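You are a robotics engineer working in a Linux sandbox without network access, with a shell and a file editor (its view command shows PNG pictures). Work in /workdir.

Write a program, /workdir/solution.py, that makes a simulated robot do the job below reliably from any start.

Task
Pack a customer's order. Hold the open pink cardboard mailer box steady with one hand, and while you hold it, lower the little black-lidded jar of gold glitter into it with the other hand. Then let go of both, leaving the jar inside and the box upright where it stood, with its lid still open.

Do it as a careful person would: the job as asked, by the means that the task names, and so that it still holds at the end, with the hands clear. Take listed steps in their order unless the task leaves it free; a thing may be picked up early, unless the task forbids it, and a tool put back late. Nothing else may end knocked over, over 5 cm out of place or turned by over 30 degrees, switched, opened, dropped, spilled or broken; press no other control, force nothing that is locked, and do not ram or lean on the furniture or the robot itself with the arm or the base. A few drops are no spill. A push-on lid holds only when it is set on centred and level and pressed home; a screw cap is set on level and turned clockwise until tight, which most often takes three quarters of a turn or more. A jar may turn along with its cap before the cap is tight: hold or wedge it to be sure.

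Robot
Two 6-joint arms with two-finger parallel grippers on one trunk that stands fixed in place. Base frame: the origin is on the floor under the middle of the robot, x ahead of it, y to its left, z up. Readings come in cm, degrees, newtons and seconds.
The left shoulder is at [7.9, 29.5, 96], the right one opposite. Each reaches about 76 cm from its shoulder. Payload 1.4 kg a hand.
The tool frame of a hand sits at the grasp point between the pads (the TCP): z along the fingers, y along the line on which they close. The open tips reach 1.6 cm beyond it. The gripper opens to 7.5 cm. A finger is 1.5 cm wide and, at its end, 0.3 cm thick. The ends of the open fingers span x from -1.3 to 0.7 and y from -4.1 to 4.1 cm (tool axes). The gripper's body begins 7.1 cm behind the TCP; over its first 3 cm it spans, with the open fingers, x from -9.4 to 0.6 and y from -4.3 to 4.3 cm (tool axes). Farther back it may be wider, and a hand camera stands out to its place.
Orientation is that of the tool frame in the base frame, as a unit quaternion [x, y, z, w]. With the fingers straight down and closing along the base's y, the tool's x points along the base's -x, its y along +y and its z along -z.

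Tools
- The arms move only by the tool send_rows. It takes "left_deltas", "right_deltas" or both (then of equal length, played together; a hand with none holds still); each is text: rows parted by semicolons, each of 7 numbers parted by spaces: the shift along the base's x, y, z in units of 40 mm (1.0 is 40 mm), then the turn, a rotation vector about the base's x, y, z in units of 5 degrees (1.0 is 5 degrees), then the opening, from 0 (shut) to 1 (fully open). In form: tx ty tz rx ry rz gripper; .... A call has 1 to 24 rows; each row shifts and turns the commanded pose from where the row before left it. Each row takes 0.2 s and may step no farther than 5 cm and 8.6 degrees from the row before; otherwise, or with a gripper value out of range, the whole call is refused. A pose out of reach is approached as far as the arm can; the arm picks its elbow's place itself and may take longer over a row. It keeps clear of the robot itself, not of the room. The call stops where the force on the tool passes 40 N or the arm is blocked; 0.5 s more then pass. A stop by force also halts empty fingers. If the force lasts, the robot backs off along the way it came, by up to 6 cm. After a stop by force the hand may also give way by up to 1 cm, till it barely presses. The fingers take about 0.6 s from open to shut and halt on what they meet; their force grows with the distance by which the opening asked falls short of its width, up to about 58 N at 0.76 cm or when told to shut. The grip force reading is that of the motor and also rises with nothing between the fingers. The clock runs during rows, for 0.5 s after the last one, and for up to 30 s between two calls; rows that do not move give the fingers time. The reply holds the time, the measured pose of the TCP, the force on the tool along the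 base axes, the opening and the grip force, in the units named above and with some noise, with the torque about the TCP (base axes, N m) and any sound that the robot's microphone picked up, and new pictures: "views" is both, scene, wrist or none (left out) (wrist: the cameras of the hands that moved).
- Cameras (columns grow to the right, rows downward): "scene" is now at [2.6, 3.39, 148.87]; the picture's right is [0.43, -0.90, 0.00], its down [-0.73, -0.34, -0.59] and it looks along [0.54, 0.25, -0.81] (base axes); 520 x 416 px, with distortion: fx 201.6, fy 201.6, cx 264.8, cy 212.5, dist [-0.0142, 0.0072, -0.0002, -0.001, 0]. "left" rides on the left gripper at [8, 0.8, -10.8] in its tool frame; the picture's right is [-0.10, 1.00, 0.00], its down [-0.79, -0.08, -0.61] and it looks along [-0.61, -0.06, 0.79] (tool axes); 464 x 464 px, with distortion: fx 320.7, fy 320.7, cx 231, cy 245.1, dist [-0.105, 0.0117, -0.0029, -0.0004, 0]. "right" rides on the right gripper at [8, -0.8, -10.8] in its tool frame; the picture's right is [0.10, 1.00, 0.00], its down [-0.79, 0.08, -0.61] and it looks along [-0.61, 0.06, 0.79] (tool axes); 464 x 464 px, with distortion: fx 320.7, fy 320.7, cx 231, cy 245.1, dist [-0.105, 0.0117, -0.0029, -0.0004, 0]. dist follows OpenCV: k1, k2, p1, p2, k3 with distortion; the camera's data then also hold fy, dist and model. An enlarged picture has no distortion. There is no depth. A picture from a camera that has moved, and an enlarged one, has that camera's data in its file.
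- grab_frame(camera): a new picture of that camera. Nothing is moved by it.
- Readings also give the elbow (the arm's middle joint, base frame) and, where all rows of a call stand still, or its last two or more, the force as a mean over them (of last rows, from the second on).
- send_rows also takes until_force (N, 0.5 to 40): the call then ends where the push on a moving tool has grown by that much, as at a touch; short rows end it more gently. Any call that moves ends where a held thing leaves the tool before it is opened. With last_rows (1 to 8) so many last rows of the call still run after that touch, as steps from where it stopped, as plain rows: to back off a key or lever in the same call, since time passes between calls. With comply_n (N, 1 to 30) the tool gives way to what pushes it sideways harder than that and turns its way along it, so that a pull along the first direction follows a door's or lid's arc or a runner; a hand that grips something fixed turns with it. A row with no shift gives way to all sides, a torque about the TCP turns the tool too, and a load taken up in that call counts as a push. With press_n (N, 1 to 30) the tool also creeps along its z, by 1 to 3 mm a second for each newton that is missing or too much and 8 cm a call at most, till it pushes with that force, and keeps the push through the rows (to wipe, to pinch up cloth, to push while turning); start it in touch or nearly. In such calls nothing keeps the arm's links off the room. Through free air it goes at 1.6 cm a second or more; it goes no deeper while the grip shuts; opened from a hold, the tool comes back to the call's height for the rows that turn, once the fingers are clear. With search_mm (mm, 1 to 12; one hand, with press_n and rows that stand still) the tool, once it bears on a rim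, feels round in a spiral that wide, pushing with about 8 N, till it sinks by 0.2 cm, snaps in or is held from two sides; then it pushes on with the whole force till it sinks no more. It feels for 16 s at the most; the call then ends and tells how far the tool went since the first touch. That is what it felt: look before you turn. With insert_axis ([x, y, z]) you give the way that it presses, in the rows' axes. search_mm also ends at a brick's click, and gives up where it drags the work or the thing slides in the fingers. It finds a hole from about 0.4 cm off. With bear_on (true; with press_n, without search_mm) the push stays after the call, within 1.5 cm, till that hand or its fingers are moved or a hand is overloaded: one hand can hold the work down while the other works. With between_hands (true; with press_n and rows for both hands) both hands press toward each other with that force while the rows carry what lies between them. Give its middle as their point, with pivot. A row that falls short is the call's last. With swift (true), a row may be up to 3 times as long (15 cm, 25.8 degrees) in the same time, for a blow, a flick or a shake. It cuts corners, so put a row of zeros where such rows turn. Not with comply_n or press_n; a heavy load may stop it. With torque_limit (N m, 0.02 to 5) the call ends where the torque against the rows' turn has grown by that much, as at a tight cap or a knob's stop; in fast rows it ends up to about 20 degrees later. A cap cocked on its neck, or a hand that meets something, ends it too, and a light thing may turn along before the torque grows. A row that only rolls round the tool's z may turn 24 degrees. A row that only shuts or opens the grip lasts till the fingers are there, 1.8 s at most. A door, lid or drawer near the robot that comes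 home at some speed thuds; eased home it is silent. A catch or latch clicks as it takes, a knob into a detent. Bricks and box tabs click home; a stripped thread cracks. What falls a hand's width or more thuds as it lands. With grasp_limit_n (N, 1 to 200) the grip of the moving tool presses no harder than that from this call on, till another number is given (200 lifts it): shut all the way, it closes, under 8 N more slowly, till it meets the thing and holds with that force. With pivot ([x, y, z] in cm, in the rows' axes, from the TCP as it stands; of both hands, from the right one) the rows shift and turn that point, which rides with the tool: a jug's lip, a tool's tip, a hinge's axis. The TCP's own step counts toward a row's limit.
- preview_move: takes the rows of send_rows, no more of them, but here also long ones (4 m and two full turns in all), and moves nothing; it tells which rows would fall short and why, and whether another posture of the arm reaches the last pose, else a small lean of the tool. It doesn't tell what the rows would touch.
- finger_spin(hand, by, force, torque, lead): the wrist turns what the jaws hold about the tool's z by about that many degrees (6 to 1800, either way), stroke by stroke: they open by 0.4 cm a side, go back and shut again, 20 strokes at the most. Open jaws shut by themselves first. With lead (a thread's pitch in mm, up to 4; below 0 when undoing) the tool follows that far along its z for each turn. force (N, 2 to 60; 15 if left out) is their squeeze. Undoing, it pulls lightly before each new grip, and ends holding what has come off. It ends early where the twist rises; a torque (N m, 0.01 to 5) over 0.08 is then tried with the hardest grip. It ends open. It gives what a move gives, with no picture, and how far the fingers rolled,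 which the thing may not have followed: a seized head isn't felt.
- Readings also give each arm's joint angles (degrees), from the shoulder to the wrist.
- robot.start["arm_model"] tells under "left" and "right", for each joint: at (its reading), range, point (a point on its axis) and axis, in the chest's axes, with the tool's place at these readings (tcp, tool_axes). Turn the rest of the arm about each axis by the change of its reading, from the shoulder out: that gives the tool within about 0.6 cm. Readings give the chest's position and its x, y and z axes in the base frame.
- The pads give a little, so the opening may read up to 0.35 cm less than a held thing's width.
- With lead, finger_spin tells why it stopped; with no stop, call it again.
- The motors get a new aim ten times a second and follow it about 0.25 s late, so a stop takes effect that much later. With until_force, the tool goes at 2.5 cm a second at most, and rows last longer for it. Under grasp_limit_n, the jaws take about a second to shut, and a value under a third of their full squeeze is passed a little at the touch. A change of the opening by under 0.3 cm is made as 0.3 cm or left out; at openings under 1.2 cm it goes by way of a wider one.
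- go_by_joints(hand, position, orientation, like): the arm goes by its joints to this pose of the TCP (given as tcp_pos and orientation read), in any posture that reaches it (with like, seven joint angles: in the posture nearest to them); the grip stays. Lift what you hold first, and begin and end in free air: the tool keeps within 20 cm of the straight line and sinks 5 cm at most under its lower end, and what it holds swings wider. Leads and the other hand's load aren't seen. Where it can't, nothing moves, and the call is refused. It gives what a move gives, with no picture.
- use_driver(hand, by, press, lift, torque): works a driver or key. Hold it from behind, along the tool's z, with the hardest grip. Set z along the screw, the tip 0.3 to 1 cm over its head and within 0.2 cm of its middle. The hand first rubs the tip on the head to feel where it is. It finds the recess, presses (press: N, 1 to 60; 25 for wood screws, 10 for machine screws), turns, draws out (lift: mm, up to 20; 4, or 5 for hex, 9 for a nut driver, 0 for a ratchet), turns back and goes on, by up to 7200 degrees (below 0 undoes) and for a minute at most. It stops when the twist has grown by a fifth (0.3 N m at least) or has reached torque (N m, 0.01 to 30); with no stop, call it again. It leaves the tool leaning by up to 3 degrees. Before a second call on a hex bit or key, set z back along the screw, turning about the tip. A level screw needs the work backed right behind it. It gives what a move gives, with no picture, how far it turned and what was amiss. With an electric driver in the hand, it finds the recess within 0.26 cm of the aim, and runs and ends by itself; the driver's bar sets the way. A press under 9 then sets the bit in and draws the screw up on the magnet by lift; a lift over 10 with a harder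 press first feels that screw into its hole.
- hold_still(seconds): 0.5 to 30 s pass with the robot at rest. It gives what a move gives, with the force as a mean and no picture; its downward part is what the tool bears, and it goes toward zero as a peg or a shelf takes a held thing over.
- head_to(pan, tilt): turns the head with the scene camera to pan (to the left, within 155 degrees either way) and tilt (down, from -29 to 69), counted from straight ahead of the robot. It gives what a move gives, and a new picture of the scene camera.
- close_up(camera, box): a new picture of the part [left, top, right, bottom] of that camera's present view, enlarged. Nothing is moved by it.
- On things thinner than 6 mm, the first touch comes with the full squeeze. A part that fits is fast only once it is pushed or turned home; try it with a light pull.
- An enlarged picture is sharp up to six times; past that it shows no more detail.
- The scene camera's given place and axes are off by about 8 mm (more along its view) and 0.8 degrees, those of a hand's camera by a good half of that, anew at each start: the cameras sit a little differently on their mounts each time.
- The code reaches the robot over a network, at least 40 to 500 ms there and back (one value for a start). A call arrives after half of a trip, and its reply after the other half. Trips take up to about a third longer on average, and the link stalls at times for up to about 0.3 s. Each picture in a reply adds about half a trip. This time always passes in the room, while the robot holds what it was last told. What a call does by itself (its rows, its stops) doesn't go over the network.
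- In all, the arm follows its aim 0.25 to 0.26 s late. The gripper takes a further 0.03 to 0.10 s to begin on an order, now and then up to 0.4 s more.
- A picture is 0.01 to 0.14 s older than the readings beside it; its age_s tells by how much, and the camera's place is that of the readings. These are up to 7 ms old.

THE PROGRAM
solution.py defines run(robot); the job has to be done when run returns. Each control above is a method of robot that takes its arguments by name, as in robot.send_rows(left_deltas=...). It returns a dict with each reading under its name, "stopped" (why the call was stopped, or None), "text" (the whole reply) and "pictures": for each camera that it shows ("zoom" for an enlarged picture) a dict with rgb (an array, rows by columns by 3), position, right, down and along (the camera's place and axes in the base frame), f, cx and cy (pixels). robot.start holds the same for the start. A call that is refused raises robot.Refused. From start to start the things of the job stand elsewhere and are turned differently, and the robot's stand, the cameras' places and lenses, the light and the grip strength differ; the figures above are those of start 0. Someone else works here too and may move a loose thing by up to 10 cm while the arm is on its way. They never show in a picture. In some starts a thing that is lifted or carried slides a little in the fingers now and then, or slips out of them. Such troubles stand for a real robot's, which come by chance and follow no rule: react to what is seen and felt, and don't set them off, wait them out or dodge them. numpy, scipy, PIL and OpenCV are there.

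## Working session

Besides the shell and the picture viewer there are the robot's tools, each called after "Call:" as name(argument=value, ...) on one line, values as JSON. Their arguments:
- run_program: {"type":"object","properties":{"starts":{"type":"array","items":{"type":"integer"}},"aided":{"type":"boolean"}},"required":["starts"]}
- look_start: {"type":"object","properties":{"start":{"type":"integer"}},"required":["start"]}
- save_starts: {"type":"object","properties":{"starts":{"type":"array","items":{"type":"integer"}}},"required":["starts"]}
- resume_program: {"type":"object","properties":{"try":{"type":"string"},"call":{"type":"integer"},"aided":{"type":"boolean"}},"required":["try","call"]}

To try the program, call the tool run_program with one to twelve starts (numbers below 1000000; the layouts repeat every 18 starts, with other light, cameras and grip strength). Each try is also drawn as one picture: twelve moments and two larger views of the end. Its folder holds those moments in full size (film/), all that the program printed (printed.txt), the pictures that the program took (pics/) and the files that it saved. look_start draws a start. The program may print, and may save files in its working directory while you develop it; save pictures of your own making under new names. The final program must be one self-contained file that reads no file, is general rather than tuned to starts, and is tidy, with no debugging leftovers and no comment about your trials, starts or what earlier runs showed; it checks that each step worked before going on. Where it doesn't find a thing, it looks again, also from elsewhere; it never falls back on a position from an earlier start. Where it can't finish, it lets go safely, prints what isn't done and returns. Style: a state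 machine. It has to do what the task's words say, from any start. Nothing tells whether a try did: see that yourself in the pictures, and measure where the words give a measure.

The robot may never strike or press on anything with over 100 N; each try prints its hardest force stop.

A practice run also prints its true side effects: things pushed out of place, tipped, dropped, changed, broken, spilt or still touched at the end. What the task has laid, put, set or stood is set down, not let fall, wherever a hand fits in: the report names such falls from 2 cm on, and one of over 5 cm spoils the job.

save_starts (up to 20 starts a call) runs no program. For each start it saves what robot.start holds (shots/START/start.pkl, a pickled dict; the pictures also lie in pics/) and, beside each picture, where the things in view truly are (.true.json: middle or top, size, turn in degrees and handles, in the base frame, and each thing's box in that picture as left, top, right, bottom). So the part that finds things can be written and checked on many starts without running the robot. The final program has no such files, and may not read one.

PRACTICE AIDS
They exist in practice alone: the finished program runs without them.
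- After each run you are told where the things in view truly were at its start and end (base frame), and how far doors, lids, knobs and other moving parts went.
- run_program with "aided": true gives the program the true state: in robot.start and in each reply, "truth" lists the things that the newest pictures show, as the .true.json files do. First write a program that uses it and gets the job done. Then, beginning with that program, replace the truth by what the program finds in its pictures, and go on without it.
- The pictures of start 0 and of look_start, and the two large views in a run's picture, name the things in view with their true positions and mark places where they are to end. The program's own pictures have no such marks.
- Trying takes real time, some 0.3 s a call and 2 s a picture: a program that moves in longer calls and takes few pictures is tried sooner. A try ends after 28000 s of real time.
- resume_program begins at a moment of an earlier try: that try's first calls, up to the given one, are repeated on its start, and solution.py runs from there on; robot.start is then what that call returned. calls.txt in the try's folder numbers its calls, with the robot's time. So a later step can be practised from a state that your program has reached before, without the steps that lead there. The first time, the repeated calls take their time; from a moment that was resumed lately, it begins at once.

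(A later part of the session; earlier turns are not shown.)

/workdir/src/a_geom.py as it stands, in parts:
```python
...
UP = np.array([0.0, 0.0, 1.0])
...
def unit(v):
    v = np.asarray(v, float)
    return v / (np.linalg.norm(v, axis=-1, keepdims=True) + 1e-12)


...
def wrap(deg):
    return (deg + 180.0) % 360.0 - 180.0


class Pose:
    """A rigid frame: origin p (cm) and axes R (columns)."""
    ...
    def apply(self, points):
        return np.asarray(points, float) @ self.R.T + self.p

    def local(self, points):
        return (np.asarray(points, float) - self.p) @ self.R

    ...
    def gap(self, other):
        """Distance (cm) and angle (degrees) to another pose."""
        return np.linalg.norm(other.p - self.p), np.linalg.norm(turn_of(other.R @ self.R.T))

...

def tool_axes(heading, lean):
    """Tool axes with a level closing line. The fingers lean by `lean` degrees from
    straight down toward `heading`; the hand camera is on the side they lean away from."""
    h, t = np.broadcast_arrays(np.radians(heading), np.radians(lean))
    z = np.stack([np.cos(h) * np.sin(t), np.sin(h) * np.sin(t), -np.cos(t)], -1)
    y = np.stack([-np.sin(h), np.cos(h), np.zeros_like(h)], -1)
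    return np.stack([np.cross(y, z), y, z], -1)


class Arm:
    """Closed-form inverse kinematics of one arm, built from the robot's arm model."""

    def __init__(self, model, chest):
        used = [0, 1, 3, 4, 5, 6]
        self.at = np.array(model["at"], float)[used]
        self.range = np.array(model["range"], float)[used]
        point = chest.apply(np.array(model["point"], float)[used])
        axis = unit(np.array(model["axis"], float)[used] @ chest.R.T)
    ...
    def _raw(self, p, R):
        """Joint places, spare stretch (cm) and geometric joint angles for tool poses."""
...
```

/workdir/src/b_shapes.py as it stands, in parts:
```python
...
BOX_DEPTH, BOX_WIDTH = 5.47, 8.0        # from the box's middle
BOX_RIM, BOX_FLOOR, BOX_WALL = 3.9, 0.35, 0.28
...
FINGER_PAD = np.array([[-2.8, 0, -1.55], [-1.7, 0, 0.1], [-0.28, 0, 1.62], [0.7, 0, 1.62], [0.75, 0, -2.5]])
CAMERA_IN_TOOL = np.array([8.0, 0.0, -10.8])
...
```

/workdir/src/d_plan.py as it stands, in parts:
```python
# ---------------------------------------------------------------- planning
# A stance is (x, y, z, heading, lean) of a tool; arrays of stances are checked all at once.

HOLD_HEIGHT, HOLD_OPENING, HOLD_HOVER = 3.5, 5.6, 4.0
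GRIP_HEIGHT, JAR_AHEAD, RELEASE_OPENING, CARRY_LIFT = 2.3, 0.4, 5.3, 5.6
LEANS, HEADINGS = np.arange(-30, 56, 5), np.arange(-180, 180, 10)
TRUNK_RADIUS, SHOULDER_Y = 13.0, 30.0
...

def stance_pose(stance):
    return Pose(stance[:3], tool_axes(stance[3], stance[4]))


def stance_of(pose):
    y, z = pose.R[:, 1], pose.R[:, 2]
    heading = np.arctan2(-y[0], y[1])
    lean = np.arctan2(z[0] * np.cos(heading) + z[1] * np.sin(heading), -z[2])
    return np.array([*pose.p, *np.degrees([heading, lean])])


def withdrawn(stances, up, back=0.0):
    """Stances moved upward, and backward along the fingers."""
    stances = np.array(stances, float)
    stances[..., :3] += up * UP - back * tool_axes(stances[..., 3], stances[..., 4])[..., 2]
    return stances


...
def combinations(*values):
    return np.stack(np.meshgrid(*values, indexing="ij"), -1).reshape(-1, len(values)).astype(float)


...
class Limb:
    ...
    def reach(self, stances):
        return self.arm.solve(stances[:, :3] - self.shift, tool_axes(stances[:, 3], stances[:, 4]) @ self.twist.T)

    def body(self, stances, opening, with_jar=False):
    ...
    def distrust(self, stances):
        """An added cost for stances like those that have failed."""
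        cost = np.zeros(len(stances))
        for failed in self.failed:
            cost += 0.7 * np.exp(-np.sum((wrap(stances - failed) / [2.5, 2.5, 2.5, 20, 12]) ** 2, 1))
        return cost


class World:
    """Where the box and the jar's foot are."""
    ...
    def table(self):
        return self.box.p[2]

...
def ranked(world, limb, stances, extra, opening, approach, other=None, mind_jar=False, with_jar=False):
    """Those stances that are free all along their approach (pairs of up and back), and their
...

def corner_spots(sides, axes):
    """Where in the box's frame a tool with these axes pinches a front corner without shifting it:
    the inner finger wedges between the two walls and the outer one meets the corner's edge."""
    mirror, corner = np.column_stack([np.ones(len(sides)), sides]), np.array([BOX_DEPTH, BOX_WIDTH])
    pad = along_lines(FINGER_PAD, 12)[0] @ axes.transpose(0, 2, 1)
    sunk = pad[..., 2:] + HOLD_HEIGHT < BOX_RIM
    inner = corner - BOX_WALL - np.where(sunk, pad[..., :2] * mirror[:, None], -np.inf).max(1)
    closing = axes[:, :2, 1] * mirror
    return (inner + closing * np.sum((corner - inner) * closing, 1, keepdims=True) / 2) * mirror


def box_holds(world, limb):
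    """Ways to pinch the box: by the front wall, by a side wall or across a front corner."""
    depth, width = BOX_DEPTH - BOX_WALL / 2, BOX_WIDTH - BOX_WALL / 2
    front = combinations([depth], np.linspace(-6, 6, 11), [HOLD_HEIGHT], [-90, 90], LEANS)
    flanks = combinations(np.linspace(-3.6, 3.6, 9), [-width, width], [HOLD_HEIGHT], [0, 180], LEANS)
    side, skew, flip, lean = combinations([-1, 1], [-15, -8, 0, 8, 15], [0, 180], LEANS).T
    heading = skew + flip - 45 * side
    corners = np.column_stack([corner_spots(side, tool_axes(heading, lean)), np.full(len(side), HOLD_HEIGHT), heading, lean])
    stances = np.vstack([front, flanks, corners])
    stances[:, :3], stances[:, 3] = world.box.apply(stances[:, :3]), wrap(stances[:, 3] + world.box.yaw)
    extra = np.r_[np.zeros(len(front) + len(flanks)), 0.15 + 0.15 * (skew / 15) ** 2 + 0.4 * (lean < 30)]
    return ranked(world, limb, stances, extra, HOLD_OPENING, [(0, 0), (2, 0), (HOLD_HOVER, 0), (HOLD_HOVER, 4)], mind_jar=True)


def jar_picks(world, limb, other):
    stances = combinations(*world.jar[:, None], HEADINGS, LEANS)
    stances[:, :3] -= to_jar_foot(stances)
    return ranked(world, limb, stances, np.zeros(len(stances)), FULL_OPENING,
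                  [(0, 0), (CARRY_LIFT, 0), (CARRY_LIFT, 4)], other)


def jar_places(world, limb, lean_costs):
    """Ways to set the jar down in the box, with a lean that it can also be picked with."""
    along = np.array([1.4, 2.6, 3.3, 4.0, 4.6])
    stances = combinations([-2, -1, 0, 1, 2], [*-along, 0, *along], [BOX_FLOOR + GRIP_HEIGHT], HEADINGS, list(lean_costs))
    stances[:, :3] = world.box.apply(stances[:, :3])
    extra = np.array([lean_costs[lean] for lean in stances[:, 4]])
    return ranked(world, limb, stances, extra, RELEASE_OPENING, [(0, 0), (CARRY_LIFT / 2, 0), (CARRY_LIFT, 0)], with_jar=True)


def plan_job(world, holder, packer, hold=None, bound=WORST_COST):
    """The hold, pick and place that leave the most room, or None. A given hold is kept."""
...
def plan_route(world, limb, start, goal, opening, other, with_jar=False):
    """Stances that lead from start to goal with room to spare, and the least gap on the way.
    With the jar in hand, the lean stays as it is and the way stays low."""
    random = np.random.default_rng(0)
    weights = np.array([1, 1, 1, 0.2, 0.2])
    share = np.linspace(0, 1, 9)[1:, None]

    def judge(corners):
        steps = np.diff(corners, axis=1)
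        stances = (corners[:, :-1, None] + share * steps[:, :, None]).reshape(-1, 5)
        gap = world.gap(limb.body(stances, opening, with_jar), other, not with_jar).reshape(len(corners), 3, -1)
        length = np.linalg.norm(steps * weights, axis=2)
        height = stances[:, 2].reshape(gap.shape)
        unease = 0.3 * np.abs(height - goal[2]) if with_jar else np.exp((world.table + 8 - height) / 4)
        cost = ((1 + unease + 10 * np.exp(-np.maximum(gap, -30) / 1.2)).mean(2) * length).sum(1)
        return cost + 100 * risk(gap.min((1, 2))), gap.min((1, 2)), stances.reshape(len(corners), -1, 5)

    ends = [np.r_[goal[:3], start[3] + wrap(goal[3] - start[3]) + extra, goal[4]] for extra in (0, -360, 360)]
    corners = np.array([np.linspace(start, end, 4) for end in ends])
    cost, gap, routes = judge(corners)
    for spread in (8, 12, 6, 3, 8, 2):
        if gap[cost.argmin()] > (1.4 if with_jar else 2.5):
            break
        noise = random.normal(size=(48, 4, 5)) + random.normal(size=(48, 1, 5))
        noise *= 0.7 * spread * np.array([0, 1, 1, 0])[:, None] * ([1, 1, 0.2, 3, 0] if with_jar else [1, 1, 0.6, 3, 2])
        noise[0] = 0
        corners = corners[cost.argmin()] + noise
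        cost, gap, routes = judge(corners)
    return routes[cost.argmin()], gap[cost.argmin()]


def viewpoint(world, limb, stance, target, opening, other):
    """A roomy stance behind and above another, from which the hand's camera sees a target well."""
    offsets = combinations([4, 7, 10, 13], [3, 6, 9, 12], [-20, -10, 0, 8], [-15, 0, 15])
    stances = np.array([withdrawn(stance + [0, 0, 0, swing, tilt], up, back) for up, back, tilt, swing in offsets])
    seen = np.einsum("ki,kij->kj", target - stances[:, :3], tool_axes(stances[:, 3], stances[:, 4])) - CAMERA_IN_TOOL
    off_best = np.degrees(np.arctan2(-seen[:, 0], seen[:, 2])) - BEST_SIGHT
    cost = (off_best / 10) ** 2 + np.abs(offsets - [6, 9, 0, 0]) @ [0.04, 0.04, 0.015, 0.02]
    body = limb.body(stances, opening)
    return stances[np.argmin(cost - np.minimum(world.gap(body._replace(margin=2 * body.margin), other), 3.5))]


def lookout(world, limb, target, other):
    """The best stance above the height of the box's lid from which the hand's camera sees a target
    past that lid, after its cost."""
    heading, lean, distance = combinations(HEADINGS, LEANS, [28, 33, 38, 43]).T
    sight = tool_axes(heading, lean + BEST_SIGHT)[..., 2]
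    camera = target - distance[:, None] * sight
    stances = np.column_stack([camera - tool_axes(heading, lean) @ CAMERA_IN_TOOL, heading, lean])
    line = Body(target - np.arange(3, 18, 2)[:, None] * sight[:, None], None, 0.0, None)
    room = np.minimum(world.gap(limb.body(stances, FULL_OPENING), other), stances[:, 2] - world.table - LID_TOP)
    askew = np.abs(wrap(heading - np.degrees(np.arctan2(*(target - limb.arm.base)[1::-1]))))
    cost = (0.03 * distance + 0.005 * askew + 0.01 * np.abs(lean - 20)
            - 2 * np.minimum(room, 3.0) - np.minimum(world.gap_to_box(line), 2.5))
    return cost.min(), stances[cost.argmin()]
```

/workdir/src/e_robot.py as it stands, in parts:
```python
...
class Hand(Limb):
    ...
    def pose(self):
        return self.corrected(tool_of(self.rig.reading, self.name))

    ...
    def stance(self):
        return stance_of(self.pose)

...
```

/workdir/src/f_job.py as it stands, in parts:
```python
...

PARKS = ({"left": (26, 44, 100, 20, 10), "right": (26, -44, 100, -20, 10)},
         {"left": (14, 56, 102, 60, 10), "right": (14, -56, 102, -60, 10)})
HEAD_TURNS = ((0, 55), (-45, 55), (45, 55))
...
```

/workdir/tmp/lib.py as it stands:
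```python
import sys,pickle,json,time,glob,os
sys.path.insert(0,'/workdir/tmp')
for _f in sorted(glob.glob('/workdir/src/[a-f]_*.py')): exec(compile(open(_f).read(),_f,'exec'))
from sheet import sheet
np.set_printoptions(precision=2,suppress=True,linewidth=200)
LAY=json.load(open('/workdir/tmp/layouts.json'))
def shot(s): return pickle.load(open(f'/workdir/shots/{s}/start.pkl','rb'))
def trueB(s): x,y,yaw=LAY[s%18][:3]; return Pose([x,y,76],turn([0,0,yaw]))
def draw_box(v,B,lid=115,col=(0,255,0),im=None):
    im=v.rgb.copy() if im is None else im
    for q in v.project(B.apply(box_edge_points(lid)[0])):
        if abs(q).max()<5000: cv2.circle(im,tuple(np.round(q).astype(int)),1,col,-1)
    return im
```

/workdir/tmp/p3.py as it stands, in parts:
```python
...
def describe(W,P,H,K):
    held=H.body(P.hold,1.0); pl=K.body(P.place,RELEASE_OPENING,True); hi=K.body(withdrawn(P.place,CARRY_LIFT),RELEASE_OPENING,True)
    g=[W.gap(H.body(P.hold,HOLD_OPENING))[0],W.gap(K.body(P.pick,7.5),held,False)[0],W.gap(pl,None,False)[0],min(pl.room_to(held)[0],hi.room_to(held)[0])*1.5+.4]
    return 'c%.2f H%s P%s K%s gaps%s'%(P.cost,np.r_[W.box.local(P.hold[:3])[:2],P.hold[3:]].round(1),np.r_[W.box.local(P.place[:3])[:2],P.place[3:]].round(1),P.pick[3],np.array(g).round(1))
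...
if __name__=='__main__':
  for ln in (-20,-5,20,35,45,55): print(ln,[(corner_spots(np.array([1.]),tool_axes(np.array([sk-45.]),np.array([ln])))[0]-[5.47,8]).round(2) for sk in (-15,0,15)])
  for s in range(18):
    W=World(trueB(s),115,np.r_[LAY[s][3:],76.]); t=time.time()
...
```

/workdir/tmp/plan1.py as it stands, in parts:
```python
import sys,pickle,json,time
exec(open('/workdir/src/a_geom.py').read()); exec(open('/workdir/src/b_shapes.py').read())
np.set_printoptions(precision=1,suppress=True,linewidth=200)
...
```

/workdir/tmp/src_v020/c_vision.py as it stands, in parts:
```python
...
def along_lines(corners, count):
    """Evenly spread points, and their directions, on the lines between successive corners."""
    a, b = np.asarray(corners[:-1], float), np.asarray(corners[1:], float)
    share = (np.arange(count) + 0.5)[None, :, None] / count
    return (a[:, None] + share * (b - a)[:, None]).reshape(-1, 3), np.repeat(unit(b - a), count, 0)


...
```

```bash
cd /workdir; sed -n 1,62p runs/022_start138/trace.txt | cut -c1-200
```

```text
SURVEY 0s truth box [37.4, 3.3, 78.0] 6.0/0 jar [49.0, -8.0, 77.6]/0
  #1 3.2s r n=12 d=[ -3.77 -29.1   -1.87] r=[ -2.1  -9.8 -20.1]  -> [ 25.59 -43.78  99.73] w=7.51 g=0 F=[-4.  3. -4.] 
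  #2 6.8s l n=13 d=[-5.22 32.42  0.79] r=[ 2.2 -9.7 20.2]  -> [25.77 43.85 99.9 ] w=7.51 g=0 F=[-1. -1. -2.] 
  scene box (array([36.44,  3.48, 74.96]), np.float64(5.4), np.float64(115.1), np.float64(0.99), 136)
  fit l True ov 0.99 ed 134 db 0.19 d [-0.7   0.76 -0.89] [-0.9  2.5 -0.7] bias [0. 0. 0.] [0. 0. 0.] cam [-0.98  0.55  0.47] 0.84 at [-5.06  9.37 23.36]
  fit r True ov 0.97 ed 105 db 0.43 d [-0.76 -0.03 -1.03] [ 0.3  0.1 -0.3] bias [0. 0. 0.] [0. 0. 0.] cam [ 0.13 -0.07 -0.34] 0.91 at [ -9.12 -17.64  25.89]
  jar False [ 63.39 -40.15  74.96] from [ 62.94 -39.52  74.96] sh 0.48 dk 1.97 g 0.05 db 0.15
  jar True [47.66 -7.91 74.97] from [47.44 -7.52 74.96] sh 1.00 dk 1.22 g 0.49 db 0.12
PLAN_ALL 8s truth box [37.4, 3.3, 78.0] 6.0/0 jar [49.0, -8.0, 77.6]/0
  plan 0.56 left hold [4.87 7.33 3.5 ] [-41.14  45.  ] pick [ 47.28  -7.78  77.26 -20.    30.  ] place [-0.   -4.6   2.65] [90. 30.]
HOLD_BOX 8s truth box [37.4, 3.3, 78.0] 6.0/0 jar [49.0, -8.0, 77.6]/0
  route gap 3.1 to [ 32.95   3.35  93.61 -60.    10.  ]
  #7 23.3s l n=17 d=[  7.85 -41.28  -5.36] r=[ -0.3  -2.3 -79.3]  -> [34.05  2.94 94.78] w=7.51 g=0 F=[1. 0. 0.] 
  fit l True ov 0.99 ed 102 db 0.14 d [-1.37 -3.74 -0.31] [-2.4  0.3 -1.6] bias [-0.7   0.76 -0.89] [1.  2.5 0.7] cam [-0.98  0.55  0.47] 0.84 at [-3.09  0.87 18.61]
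  route gap 2.9 to [ 38.06   8.35  84.58 -41.14  45.  ]
  #9 28.1s l n=11 d=[ 6.07  8.39 -9.  ] r=[-27.7 -16.   20. ]  -> [40.03 11.33 85.16] w=5.59 g=0 F=[ 4. -1. -1.] 
  fit l True ov 0.99 ed 84 db 0.17 d [ 0.37 -0.51 -0.43] [-0.5  0.7 -0.3] bias [-2.06 -2.97 -1.2 ] [2.7 0.6 1.9] cam [-0.98  0.55  0.47] 0.84 at [3.69 8.31 8.54]
  #11 30.8s l n=4 d=[ 1.32 -0.89 -1.07] r=[-0.2 -1.5  1.3]  -> [40.93 10.6  84.34] w=5.59 g=0 F=[-3.  2.  1.] 
  fit l True ov 0.99 ed 72 db 0.13 d [-0.06 -0.01  0.04] [ 0.2 -0.  -0.3] bias [-1.69 -3.49 -1.63] [3.5 0.8 1.6] cam [-0.98  0.55  0.47] 0.84 at [4.48 7.52 7.78]
  #13 33.1s l n=3 d=[ 0.48 -0.15 -0.3 ] r=[-0.3  0.1  0.1]  -> [41.55 10.34 84.16] w=5.59 g=0 F=[-3.  2.  1.] 
  #14 35.7s l n=8 d=[-0.14  0.11 -4.12] r=[ 0.2  0.3 -0.2]  -> [41.79 10.16 80.5 ] w=5.59 g=0 F=[0. 0. 2.] 
  fit l True ov 0.97 ed 71 db 0.12 d [ 0.03 -0.14  0.01] [ 0.2  0.3 -0.2] bias [-1.75 -3.49 -1.59] [3.6 0.9 1.9] cam [-0.98  0.55  0.47] 0.84 at [5.32 6.87 3.95]
  #16 38.1s l n=3 d=[-0.42  0.43 -0.46] r=[0.3 0.5 0.1]  -> [41.35 10.46 80.02] w=5.59 g=0 F=[-0. -0.  3.] 
  #17 41.9s l n=1 d=[0. 0. 0.] r=[0. 0. 0.] {'grasp_limit_n': 10} -> [41.33 10.56 79.92] w=1.89 g=10 F=[0. 0. 1.] 
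  fit l True ov 0.99 ed 63 db 0.13 d [-0.05  0.07  0.06] [ 0.2  0.2 -0.8] bias [-1.72 -3.64 -1.58] [3.8 1.2 2. ] cam [-0.98  0.55  0.47] 0.84 at [4.83 7.36 3.42]
STRAIGHTEN_BOX 42s truth box [37.5, 3.2, 78.0] 6.0/0 jar [49.0, -8.0, 77.6]/0
  #19 46.5s l n=14 d=[0.88 4.37 0.  ] r=[0.  0.  0.7]  -> [42.4  14.32 79.86] w=1.85 g=8 F=[ 2. -2. -0.] 
  fit l True ov 0.99 ed 61 db 0.14 d [ 0.02 -0.11  0.08] [1.4 0.1 0. ] bias [-1.72 -3.64 -1.58] [3.8 1.2 2. ] cam [-0.98  0.55  0.47] 0.84 at [4.86 7.34 3.4 ]
SIGHT_BOX 46s truth box [38.6, 6.7, 78.3] 7.0/2 jar [49.0, -8.0, 77.6]/0
  route gap 3.8 to [35.6  -9.78 91.4  90.   30.  ]
  #21 52.0s r n=18 d=[10.66 34.12 -7.41] r=[  9.6 -14.2 110.4]  -> [ 36.71 -10.02  92.88] w=7.51 g=0 F=[-3. -2. -2.] 
  fit r True ov 0.98 ed 159 db 0.12 d [-1.96 -4.48 -0.88] [ 1.8 -0.6 -2.2] bias [-0.76 -0.03 -1.03] [-0.3  0.1  0.3] cam [ 0.13 -0.07 -0.34] 0.91 at [ -4.02 -17.07  15.98]
  TROUBLE the box is not where it was
RECOVER 52s truth box [38.6, 6.7, 78.3] 7.0/2 jar [49.0, -8.0, 77.6]/0
  #24 56.5s l n=1 d=[0. 0. 0.] r=[0. 0. 0.]  -> [42.53 14.59 79.89] w=5.25 g=0 F=[ 2. -1. -1.] 
  #25 59.1s l n=8 d=[0.   0.   4.65] r=[ 0.3 -0.2  0. ]  -> [41.7  15.05 83.63] w=5.25 g=0 F=[ 1.  1. -3.] 
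  route gap 2.5 to [ 39.2   12.35  84.42 -40.83  45.3 ]
  #26 60.8s l n=3 d=[-0.78  0.93  2.37] r=[-0.8 -1.4 -0.3]  -> [41.45 15.88 86.57] w=5.25 g=0 F=[ 4. -3. -1.] 
SURVEY 61s truth box [38.6, 6.7, 78.0] 7.0/0 jar [49.0, -8.0, 77.6]/0
  route gap 4.8 to [ 26. -44. 100. -20.  10.]
  #27 65.4s r n=18 d=[ -9.99 -33.96   8.13] r=[  -9.8   14.6 -109.7]  -> [ 26.78 -43.59 100.6 ] w=7.51 g=0 F=[-2.  2. -2.] 
  route gap 2.7 to [ 26.  44. 100.  20.  10.]
  #28 69.4s l n=15 d=[-13.69  31.75  15.05] r=[ 5.6 34.1 60.7]  -> [ 27.45  47.37 101.74] w=7.47 g=0 F=[-1. -0. -0.] 
  scene box (array([37.59,  6.86, 75.05]), np.float64(6.3), np.float64(115.0), np.float64(0.99), 147)
  jar True [47.61 -7.92 75.05] from [47.59 -7.64 75.05] sh 1.00 dk 1.20 g 0.51 db 0.12
PLAN_ALL 71s truth box [38.6, 6.7, 78.0] 7.0/0 jar [49.0, -8.0, 77.6]/0
  plan 0.43 left hold [-2.7   7.86  3.5 ] [  6.33 -20.  ] pick [ 47.68  -8.31  77.35 100.    40.  ] place [ 0.   -4.    2.65] [100.  40.]
HOLD_BOX 71s truth box [38.6, 6.7, 78.0] 7.0/0 jar [49.0, -8.0, 77.6]/0
  route gap 3.6 to [ 35.01   9.03  94.05 -40.     5.  ]
  #32 81.2s l n=15 d=[  9.27 -34.71  -6.12] r=[  1.2   5.2 -59.8]  -> [36.73 12.94 95.73] w=7.47 g=0 F=[-4.  3. -2.] 
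  fit l True ov 0.99 ed 155 db 0.14 d [0.87 4.34 0.65] [ 0.9 -1.1  1.4] bias [-1.72 -3.64 -1.58] [3.8 1.2 2. ] cam [-0.98  0.55  0.47] 0.84 at [-0.89  6.92 19.72]
  TROUBLE the box is not where it was
RECOVER 81s truth box [38.6, 6.7, 78.0] 7.0/0 jar [49.0, -8.0, 77.6]/0
SURVEY 84s truth box [38.6, 6.7, 78.0] 7.0/0 jar [49.0, -8.0, 77.6]/0
  route gap 3.8 to [ 26.  44. 100.  20.  10.]
  #35 88.3s l n=15 d=[-9.02 34.7   5.85] r=[-0.8 -4.7 59.4]  -> [ 27.73  47.82 101.36] w=7.47 g=0 F=[-2. -2. -2.] 
  scene box (array([37.63,  6.88, 74.98]), np.float64(6.3), np.float64(115.1), np.float64(0.99), 139)
  jar True [47.65 -7.93 74.99] from [47.63 -7.62 74.98] sh 1.00 dk 1.20 g 0.50 db 0.12
PLAN_ALL 90s truth box [38.6, 6.7, 78.0] 7.0/0 jar [49.0, -8.0, 77.6]/0
  plan 0.43 left hold [-2.7   7.86  3.5 ] [  6.3 -20. ] pick [ 47.72  -8.32  77.28 100.    40.  ] place [-0.   -4.    2.65] [100.  40.]
HOLD_BOX 90s truth box [38.6, 6.7, 78.0] 7.0/0 jar [49.0, -8.0, 77.6]/0
  route gap 3.6 to [ 35.05   9.04  93.99 -40.     5.  ]
```

```bash
cd /workdir; cat > tmp/p6.py <<'EOF'
exec(open('/workdir/tmp/p3.py').read().split("if __name__")[0])
H=L['left']; print(H.arm.links,H.arm.offset,H.arm.height,H.arm.wrist_in_tool,H.arm.range)
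for s in (3,10):
  W=World(trueB(s),115,np.r_[LAY[s][3:],76.]); print('layout',s,LAY[s])
  for skew in (0,4,8,11,15):
    row=[]
    for lean in (20,30,40,50,55,60,65,70):
        h=np.array([skew-45.]); l=np.array([float(lean)])
        p=W.box.apply(np.r_[corner_spots(np.array([1.]),tool_axes(h,l))[0],HOLD_HEIGHT]); st=np.r_[p,h+W.box.yaw,l][None]
        _,spare,raw=H.arm._raw(st[:,:3],tool_axes(st[:,3],st[:,4])); q=H.arm.at+H.arm.sign*wrap(raw-H.arm.zero)
        dl=np.minimum(q-H.arm.range[:,0],H.arm.range[:,1]-q)[0]
        b=H.body(st,HOLD_OPENING)
        row.append('%d: sp%.1f j%d:%.0f g%.1f'%(lean,spare[0],dl.argmin(),dl.min(),W.gap(b._replace(margin=b.margin*0+9))[0]))
    print(skew,' | '.join(row))
EOF
python3 tmp/p6.py; python3 -c "
import json;L=json.load(open('/workdir/tmp/layouts.json'));print(L)"
```

```text
[26.4  25.22  7.4 ] 1.996121210159357 95.98 [ -4.39   0.   -16.63] [[-148.  173.]
 [ -88.  118.]
 [   2.  175.]
 [ -88.   88.]
 [   2.  178.]
 [-118.  118.]]
layout 3 [50.6, 14.1, -56.0, 59.0, -13.0]
0 20: sp-2.4 j3:4 g1.4 | 30: sp-2.4 j3:4 g1.4 | 40: sp-2.5 j3:3 g1.4 | 50: sp-2.9 j3:1 g1.2 | 55: sp-3.2 j3:-1 g0.6 | 60: sp-3.6 j3:-3 g-0.7 | 65: sp-4.1 j3:-6 g-2.0 | 70: sp-5.0 j3:-11 g-3.3
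4 20: sp-2.1 j3:6 g1.3 | 30: sp-1.8 j3:6 g1.3 | 40: sp-1.6 j3:6 g1.3 | 50: sp-1.7 j3:5 g1.3 | 55: sp-1.8 j3:4 g0.6 | 60: sp-2.0 j3:3 g-0.7 | 65: sp-2.3 j3:1 g-2.0 | 70: sp-2.9 j3:-2 g-3.3
8 20: sp-1.8 j3:7 g1.2 | 30: sp-1.1 j3:8 g1.2 | 40: sp-0.7 j3:9 g1.2 | 50: sp-0.4 j3:10 g1.2 | 55: sp-0.3 j3:10 g0.6 | 60: sp-0.3 j3:10 g-0.7 | 65: sp-0.4 j3:9 g-2.0 | 70: sp-0.7 j3:7 g-3.3
11 20: sp-1.5 j3:8 g1.1 | 30: sp-0.7 j3:10 g1.1 | 40: sp0.0 j3:14 g1.1 | 50: sp0.6 j3:22 g1.2 | 55: sp0.8 j3:24 g0.6 | 60: sp1.0 j3:26 g-0.7 | 65: sp1.1 j4:23 g-2.0 | 70: sp1.0 j4:18 g-3.3
15 20: sp-1.2 j3:9 g1.0 | 30: sp-0.0 j2:12 g1.0 | 40: sp1.0 j3:26 g1.0 | 50: sp1.9 j3:33 g1.1 | 55: sp2.3 j4:34 g0.6 | 60: sp2.7 j4:29 g-0.7 | 65: sp3.0 j4:24 g-2.0 | 70: sp3.3 j4:19 g-3.3
layout 10 [46.4, 9.8, -68.0, 54.0, -8.0]
0 20: sp-0.8 j3:3 g1.4 | 30: sp-1.1 j3:1 g1.4 | 40: sp-1.6 j3:-1 g1.4 | 50: sp-2.4 j3:-4 g1.2 | 55: sp-2.9 j3:-7 g0.6 | 60: sp-3.4 j3:-10 g-0.7 | 65: sp-4.2 j3:-14 g-2.0 | 70: sp-5.2 j3:-20 g-3.3
4 20: sp-0.5 j3:4 g1.3 | 30: sp-0.5 j3:3 g1.3 | 40: sp-0.7 j3:2 g1.3 | 50: sp-1.2 j3:-0 g1.3 | 55: sp-1.5 j3:-2 g0.6 | 60: sp-2.0 j3:-5 g-0.7 | 65: sp-2.5 j3:-8 g-2.0 | 70: sp-3.5 j3:-13 g-3.3
8 20: sp-0.2 j3:5 g1.2 | 30: sp0.1 j3:9 g1.2 | 40: sp0.2 j3:10 g1.2 | 50: sp0.0 j3:6 g1.2 | 55: sp-0.1 j3:3 g0.6 | 60: sp-0.4 j3:1 g-0.7 | 65: sp-0.8 j3:-1 g-2.0 | 70: sp-1.5 j3:-5 g-3.3
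11 20: sp0.0 j3:9 g1.1 | 30: sp0.6 j3:16 g1.1 | 40: sp0.9 j3:18 g1.1 | 50: sp1.0 j3:19 g1.2 | 55: sp1.0 j3:18 g0.6 | 60: sp0.9 j3:17 g-0.7 | 65: sp0.6 j3:13 g-2.0 | 70: sp0.1 j3:5 g-3.3
15 20: sp0.4 j3:15 g1.0 | 30: sp1.2 j3:22 g1.0 | 40: sp1.8 j3:26 g1.0 | 50: sp2.3 j3:29 g1.1 | 55: sp2.4 j3:30 g0.6 | 60: sp2.5 j4:28 g-0.7 | 65: sp2.5 j4:23 g-2.0 | 70: sp2.3 j4:18 g-3.3
[[38.0, 14.9, -172.0, 49.0, -8.0], [45.9, 10.2, 145.0, 54.0, -8.0], [42.2, 13.4, -113.0, 49.0, -8.0], [50.6, 14.1, -56.0, 59.0, -13.0], [44.6, 13.9, 21.0, 54.0, -8.0], [43.2, 10.8, 171.0, 54.0, -3.0], [53.5, 20.2, 156.0, 54.0, -8.0], [56.5, 11.5, -10.0, 59.0, -8.0], [46.1, 9.7, 26.0, 54.0, -8.0], [38.5, 7.2, -9.0, 49.0, -13.0], [46.4, 9.8, -68.0, 54.0, -8.0], [48.1, 16.4, -140.0, 54.0, -3.0], [37.4, 3.3, 6.0, 49.0, -8.0], [45.6, 18.0, 171.0, 49.0, -8.0], [55.1, 12.1, -174.0, 54.0, -3.0], [47.5, 8.5, -100.0, 49.0, -8.0], [45.5, -10.7, -33.0, 32.5, -36.8], [48.9, 17.3, -20.0, 54.0, -13.0]]
```

```bash
cd /workdir; cp -r src tmp/src_v022; python3 - <<'EOF'
def sub(p, pairs):
    s=open(p).read()
    for a,b in pairs:
        assert a in s, (p,a)
        s=s.replace(a,b)
    open(p,'w').write(s)
s=open('src/a_geom.py').read()
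old=s[s.index("def tool_axes("):s.index("class Arm:")]
sub('src/a_geom.py',[(old,'''def tool_axes(heading, lean, roll=0.0):
    """The fingers point by `lean` degrees from straight down toward `heading`; the hand camera is on
    the other side. The hand is then tipped to the right of that heading by `roll` degrees."""
    h, t, r = (np.radians(angle)[..., None] for angle in np.broadcast_arrays(heading, lean, roll))
    ahead = np.cos(h) * [1, 0, 0] + np.sin(h) * [0, 1, 0]
    y = np.cos(r) * np.cross(UP, ahead) + np.sin(r) * UP
    z = np.sin(t) * ahead - np.cos(t) * np.cross(ahead, y)
    return np.stack([np.cross(y, z), y, z], -1)


''')])
s=open('src/d_plan.py').read()
oldc=s[s.index("def corner_spots("):s.index("def jar_picks(")]
sub('src/d_plan.py',[
("# A stance is (x, y, z, heading, lean) of a tool;","# A stance is (x, y, z, heading, lean, roll) of a tool;"),
('''def stance_pose(stance):
    return Pose(stance[:3], tool_axes(stance[3], stance[4]))
''','''def axes_of(stances):
    return tool_axes(stances[..., 3], stances[..., 4], stances[..., 5])


def stance_pose(stance):
    return Pose(stance[:3], axes_of(stance))
'''),
('''    lean = np.arctan2(z[0] * np.cos(heading) + z[1] * np.sin(heading), -z[2])
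    return np.array([*pose.p, *np.degrees([heading, lean])])''','''    ahead = np.array([np.cos(heading), np.sin(heading), 0])
    lean = np.arctan2(z @ ahead, -z @ np.cross(ahead, y))
    return np.array([*pose.p, *np.degrees([heading, lean, np.arcsin(y[2])])])'''),
("back * tool_axes(stances[..., 3], stances[..., 4])[..., 2]","back * axes_of(stances)[..., 2]"),
("tool_axes(stances[:, 3], stances[:, 4])","axes_of(stances)"),
("[2.5, 2.5, 2.5, 20, 12]","[2.5, 2.5, 2.5, 20, 12, 12]"),
("combinations(*world.jar[:, None], HEADINGS, LEANS)","combinations(*world.jar[:, None], HEADINGS, LEANS, [0])"),
("HEADINGS, list(lean_costs))","HEADINGS, list(lean_costs), [0])"),
("np.array([1, 1, 1, 0.2, 0.2])","np.array([1, 1, 1, 0.2, 0.2, 0.2])"),
(".reshape(-1, 5)",".reshape(-1, 6)"),
("len(corners), -1, 5)","len(corners), -1, 6)"),
("+ extra, goal[4]] for","+ extra, goal[4:]] for"),
("random.normal(size=(48, 4, 5)) + random.normal(size=(48, 1, 5))","random.normal(size=(48, 4, 6)) + random.normal(size=(48, 1, 6))"),
("([1, 1, 0.2, 3, 0] if with_jar else [1, 1, 0.6, 3, 2])","([1, 1, 0.2, 3, 0, 0] if with_jar else [1, 1, 0.6, 3, 2, 0])"),
("[0, 0, 0, swing, tilt]","[0, 0, 0, swing, tilt, 0]"),
("@ CAMERA_IN_TOOL, heading, lean])","@ CAMERA_IN_TOOL, heading, lean, 0 * lean])"),
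(oldc,'''def pad_below_rim(stances):
    """Level offsets from the tool of the pads' outline, NaN where that stays above the box's rim."""
    pad = along_lines(FINGER_PAD, 12)[0] @ axes_of(stances).transpose(0, 2, 1)
    return np.where(pad[..., 2:] + stances[:, None, 2:3] < BOX_RIM, pad[..., :2], np.nan)


def box_holds(world, limb):
    """Ways to pinch the box: by the front wall, by a side wall or across a front corner. A hand that
    is short of reach may tip over the box, whose far side then bears on the table."""
    depth, width = BOX_DEPTH - BOX_WALL / 2, BOX_WIDTH - BOX_WALL / 2
    front = combinations([depth], np.linspace(-6, 6, 11), [0], [-90, 90], LEANS, ROLLS)
    flanks = combinations(np.linspace(-3.6, 3.6, 9), [-width, width], [0], [0, 180], LEANS, ROLLS)
    corners = combinations([BOX_DEPTH], [-BOX_WIDTH, BOX_WIDTH], [0], [-45, 135], LEANS, ROLLS)
    corners[:, 3] *= np.sign(corners[:, 1])
    stances = np.vstack([front, flanks, corners])
    at_corner = np.arange(len(stances)) >= len(front) + len(flanks)
    closing = tool_axes(stances[:, 3], 0)[:, :2, 1]
    outward = np.sign(np.sum(closing * stances[:, :2], 1))
    tip = np.radians(stances[:, 5])
    stances[:, 2], stances[:, 5] = HOLD_HEIGHT + 1.2 * np.sin(tip), outward * stances[:, 5]
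    stances[:, :2] -= (outward * (stances[:, 2] - 3.1) * np.tan(tip))[:, None] * closing
    stances[at_corner, :2] = corner_spots(stances[at_corner])
    stances[:, :3], stances[:, 3] = world.box.apply(stances[:, :3]), wrap(stances[:, 3] + world.box.yaw)
    extra = at_corner * (0.15 + 0.4 * (stances[:, 4] < 30)) + ROLL_COST * np.abs(stances[:, 5])
    return ranked(world, limb, stances, extra, HOLD_OPENING, [(0, 0), (2, 0), (HOLD_HOVER, 0), (HOLD_HOVER, 4)], mind_jar=True)


def corner_spots(stances):
    """Where in the box's frame these stances pinch a front corner without shifting it: the inner finger
    wedges between the two walls and the outer one meets the top of the corner's edge."""
    mirror, corner = np.sign(stances[:, :2]), np.array([BOX_DEPTH, BOX_WIDTH])
    axes = axes_of(stances)
    pad = along_lines(FINGER_PAD, 12)[0] @ axes.transpose(0, 2, 1)
    sunk = pad[..., 2:] + stances[:, None, 2:3] < BOX_RIM
    inner = corner - BOX_WALL - np.where(sunk, pad[..., :2] * mirror[:, None], -np.inf).max(1)
    outer = corner + ((BOX_RIM - stances[:, 2]) * np.tan(np.radians(np.abs(stances[:, 5]))))[:, None] * unit([1, 1])
    return (inner + unit([1, 1]) * ((outer - inner) @ unit([1, 1]))[:, None] / 2) * mirror


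'''),
("LEANS, HEADINGS = np.arange(-30, 56, 5), np.arange(-180, 180, 10)","LEANS, HEADINGS, ROLLS, ROLL_COST = np.arange(-30, 56, 5), np.arange(-180, 180, 10), (0, 7, 14, 21), 0.015"),
])
s=open('src/d_plan.py').read()
s=s[:s.index("def pad_below_rim(")]+s[s.index("def box_holds("):]
open('src/d_plan.py','w').write(s)
sub('src/f_job.py',[("(26, 44, 100, 20, 10)","(26, 44, 100, 20, 10, 0)"),("(26, -44, 100, -20, 10)","(26, -44, 100, -20, 10, 0)"),("(14, 56, 102, 60, 10)","(14, 56, 102, 60, 10, 0)"),("(14, -56, 102, -60, 10)","(14, -56, 102, -60, 10, 0)")])
sub('tmp/p3.py',[("20,10.]","20,10.,0]"),("  for ln in (-20,-5,20,35,45,55): print(ln,[(corner_spots(np.array([1.]),tool_axes(np.array([sk-45.]),np.array([ln])))[0]-[5.47,8]).round(2) for sk in (-15,0,15)])\n","")])
EOF
python3 tmp/p3.py
```

```text
0 c0.27 H[ 0.9 -7.9  8.  30.   0. ] P[  0.   4. 100.  40.   0.] K100.0 gaps[2.5 3.3 1.1 3.5] [5.2 3.2 3.6 3.2 1.7] 4.2 0.4
1 c0.28 H[ -0.9  -7.9 -35.   35.    0. ] P[-0.  4. 50. 40.  0.] K90.0 gaps[2.5 2.9 1.1 3.4] [5.1 3.1 3.4 4.1 1.5] 2.8 0.4
2 c0.75 H[  5.3  -4.8 -23.   50.   -0. ] P[ -1.    2.6 100.   40.    0. ] K100.0 gaps[0.8 3.3 0.9 1.8] [3.  3.3 1.6 2.9 1.2] 10.1 2.3
3 c0.88 H[   4.7    7.6 -101.    45.    14. ] P[ 0. -4. 30. 40.  0.] K30.0 gaps[1.  3.3 1.  2.7] [2.7 2.2 3.4 3.9 1.7] 2.3 0.9
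4 c0.51 H[  5.3   3.6 -69.   50.    0. ] P[  0.  -4. 100.  40.   0.] K90.0 gaps[1.6 3.3 0.8 2.6] [4.7 3.3 1.8 2.8 1.7] 1.0 1.1
5 c0.30 H[-0.9 -7.9 -9.  35.   0. ] P[ 0.  4. 80. 40.  0.] K90.0 gaps[2.5 1.7 1.2 3.6] [4.7 3.1 3.9 4.1 1.9] 3.2 0.5
6 c0.42 H[  0.9  -7.9 -24.   25.    0. ] P[ 0.  4. 60. 45.  0.] K60.0 gaps[2.5 2.  0.8 3.9] [5.3 3.  3.7 3.  0.8] 1.3 0.8
7 c0.68 H[  4.8   7.5 -55.   40.    0. ] P[ 1.  -3.3 60.  45.   0. ] K60.0 gaps[1.4 2.  0.7 4.4] [3.8 2.8 2.9 3.3 1.7] 0.4 0.3
8 c0.52 H[  5.3   3.6 -64.   50.    0. ] P[ -0.  -4. 100.  35.   0.] K90.0 gaps[1.6 4.6 0.8 2.3] [4.7 3.3 2.5 2.6 1.7] 1.0 0.7
9 c0.47 H[  5.3   3.6 -99.   50.    0. ] P[-0.  -4.6 80.  40.   0. ] K80.0 gaps[1.6 3.3 0.9 2.5] [4.7 3.3 3.8 4.  1.7] 4.9 0.1
10 c0.86 H[   4.7    7.6 -113.    45.    14. ] P[ 0. -4. 20. 40.  0.] K20.0 gaps[1.  3.3 1.1 2.7] [3.5 2.5 3.  3.9 2.1] 5.2 0.4
11 c0.84 H[ 1.8 -7.9 40.  50.   0. ] P[-1.   2.6 70.  45.   0. ] K70.0 gaps[1.2 2.  0.8 1.4] [3.3 3.3 3.2 3.4 0.9] 3.8 0.9
12 c0.44 H[ -2.7   7.9   6.  -20.    0. ] P[  0.  -4. 100.  40.   0.] K100.0 gaps[0.9 3.3 1.2 3.6] [2.2 2.2 3.  3.8 1.7] 4.2 1.3
13 c0.24 H[-0.9 -7.9 -9.  35.   0. ] P[ 0.  4. 80. 40.  0.] K80.0 gaps[2.5 3.3 1.2 3.6] [5.1 3.1 3.9 3.9 1.7] 1.9 0.1
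14 c0.57 H[-0.9 -7.9  6.  35.   0. ] P[-0.   3.3 70.  45.   0. ] K70.0 gaps[2.5 2.  0.7 2.3] [5.1 3.1 4.9 4.  1.6] 1.4 0.1
15 c0.80 H[  4.8  -7.3 -55.   50.   -0. ] P[ 2.   3.3 70.  30.   0. ] K70.0 gaps[1.2 4.2 0.9 1.7] [3.7 2.8 4.  4.  1.2] 5.9 0.9
16 c0.49 H[  4.9   7.3 -78.   45.    0. ] P[-0. -4. 60. 40.  0.] K60.0 gaps[1.4 3.3 1.2 3.6] [3.3 2.8 4.  4.1 1.7] 1.2 0.2
17 c0.48 H[  4.9   7.3 -65.   45.    0. ] P[-0.  -4.6 70.  35.   0. ] K70.0 gaps[1.4 4.6 1.2 3.7] [4.  2.8 3.9 4.1 1.7] 1.8 0.3
```

```bash
cd /workdir; cat > tmp/p7.py <<'EOF'
exec(open('/workdir/tmp/p3.py').read().split("if __name__")[0])
_bh=box_holds
def box_holds(world,limb):
    st,c=_bh(world,limb); l=world.box.local(st[:,:3]); rel=np.abs(wrap(st[:,3]-world.box.yaw))%90
    keep=(np.abs(rel-45)>20) if MODE=='wall' else (np.abs(rel-45)<20)
    return st[keep],c[keep]
for s in (2,3,7,9,10,11,15,16,17):
  for MODE in ('wall','corner'):
    W=World(trueB(s),115,np.r_[LAY[s][3:],76.]); P=plan_job(W,L['left'],L['right'])
    print(s,MODE,P and describe(W,P,L['left'],L['right']),flush=True)
EOF
python3 tmp/p7.py
```

```text
2 wall c0.75 H[  5.3  -4.8 -23.   50.   -0. ] P[ -1.    2.6 100.   40.    0. ] K100.0 gaps[0.8 3.3 0.9 1.8]
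2 corner c0.75 H[  4.8  -7.3 -68.   50.   -0. ] P[-1.   2.6 90.  35.   0. ] K90.0 gaps[1.2 4.6 1.  1.7]
3 wall None
3 corner c0.88 H[   4.7    7.6 -101.    45.    14. ] P[ 0. -4. 30. 40.  0.] K30.0 gaps[1.  3.3 1.  2.7]
7 wall c1.06 H[   5.     2.4 -100.    50.    21. ] P[ 0. -4. 70. 45.  0.] K70.0 gaps[1.3 2.  0.6 2. ]
7 corner c0.68 H[  4.8   7.5 -55.   40.    0. ] P[ 1.  -3.3 60.  45.   0. ] K60.0 gaps[1.4 2.  0.7 4.4]
9 wall c0.47 H[  5.3   3.6 -99.   50.    0. ] P[-0.  -4.6 80.  40.   0. ] K80.0 gaps[1.6 3.3 0.9 2.5]
9 corner c0.47 H[  4.9   7.3 -54.   45.    0. ] P[-0.  -4.6 80.  30.   0. ] K80.0 gaps[1.4 5.8 1.3 3.1]
10 wall c1.46 H[ -3.6   7.8 -68.   -5.    7. ] P[-0.  -3.3 40.  45.   0. ] K40.0 gaps[0.2 2.  0.8 1.7]
10 corner c0.86 H[   4.7    7.6 -113.    45.    14. ] P[ 0. -4. 20. 40.  0.] K20.0 gaps[1.  3.3 1.1 2.7]
11 wall c0.84 H[ 1.8 -7.9 40.  50.   0. ] P[-1.   2.6 70.  45.   0. ] K70.0 gaps[1.2 2.  0.8 1.4]
11 corner c0.87 H[  4.8  -7.3 -95.   50.   -0. ] P[-1.   2.6 60.  40.   0. ] K60.0 gaps[1.  3.3 0.9 1.7]
15 wall c0.84 H[  5.3  -4.8 -10.   55.   -0. ] P[-2.   3.3 70.  35.   0. ] K100.0 gaps[0.6 3.5 0.8 2.1]
15 corner c0.80 H[  4.8  -7.3 -55.   50.   -0. ] P[ 2.   3.3 70.  30.   0. ] K70.0 gaps[1.2 4.2 0.9 1.7]
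16 wall c1.25 H[   5.     4.8 -123.    35.    21. ] P[-0. -4. 50. 45.  0.] K50.0 gaps[0.9 2.  0.8 1.8]
16 corner c0.49 H[  4.9   7.3 -78.   45.    0. ] P[-0. -4. 60. 40.  0.] K60.0 gaps[1.4 3.3 1.2 3.6]
17 wall c0.95 H[   5.3    4.8 -110.    30.     7. ] P[-0. -4. 60. 45.  0.] K60.0 gaps[1.4 2.  0.6 1.5]
17 corner c0.48 H[  4.9   7.3 -65.   45.    0. ] P[-0.  -4.6 70.  35.   0. ] K70.0 gaps[1.4 4.6 1.2 3.7]
```

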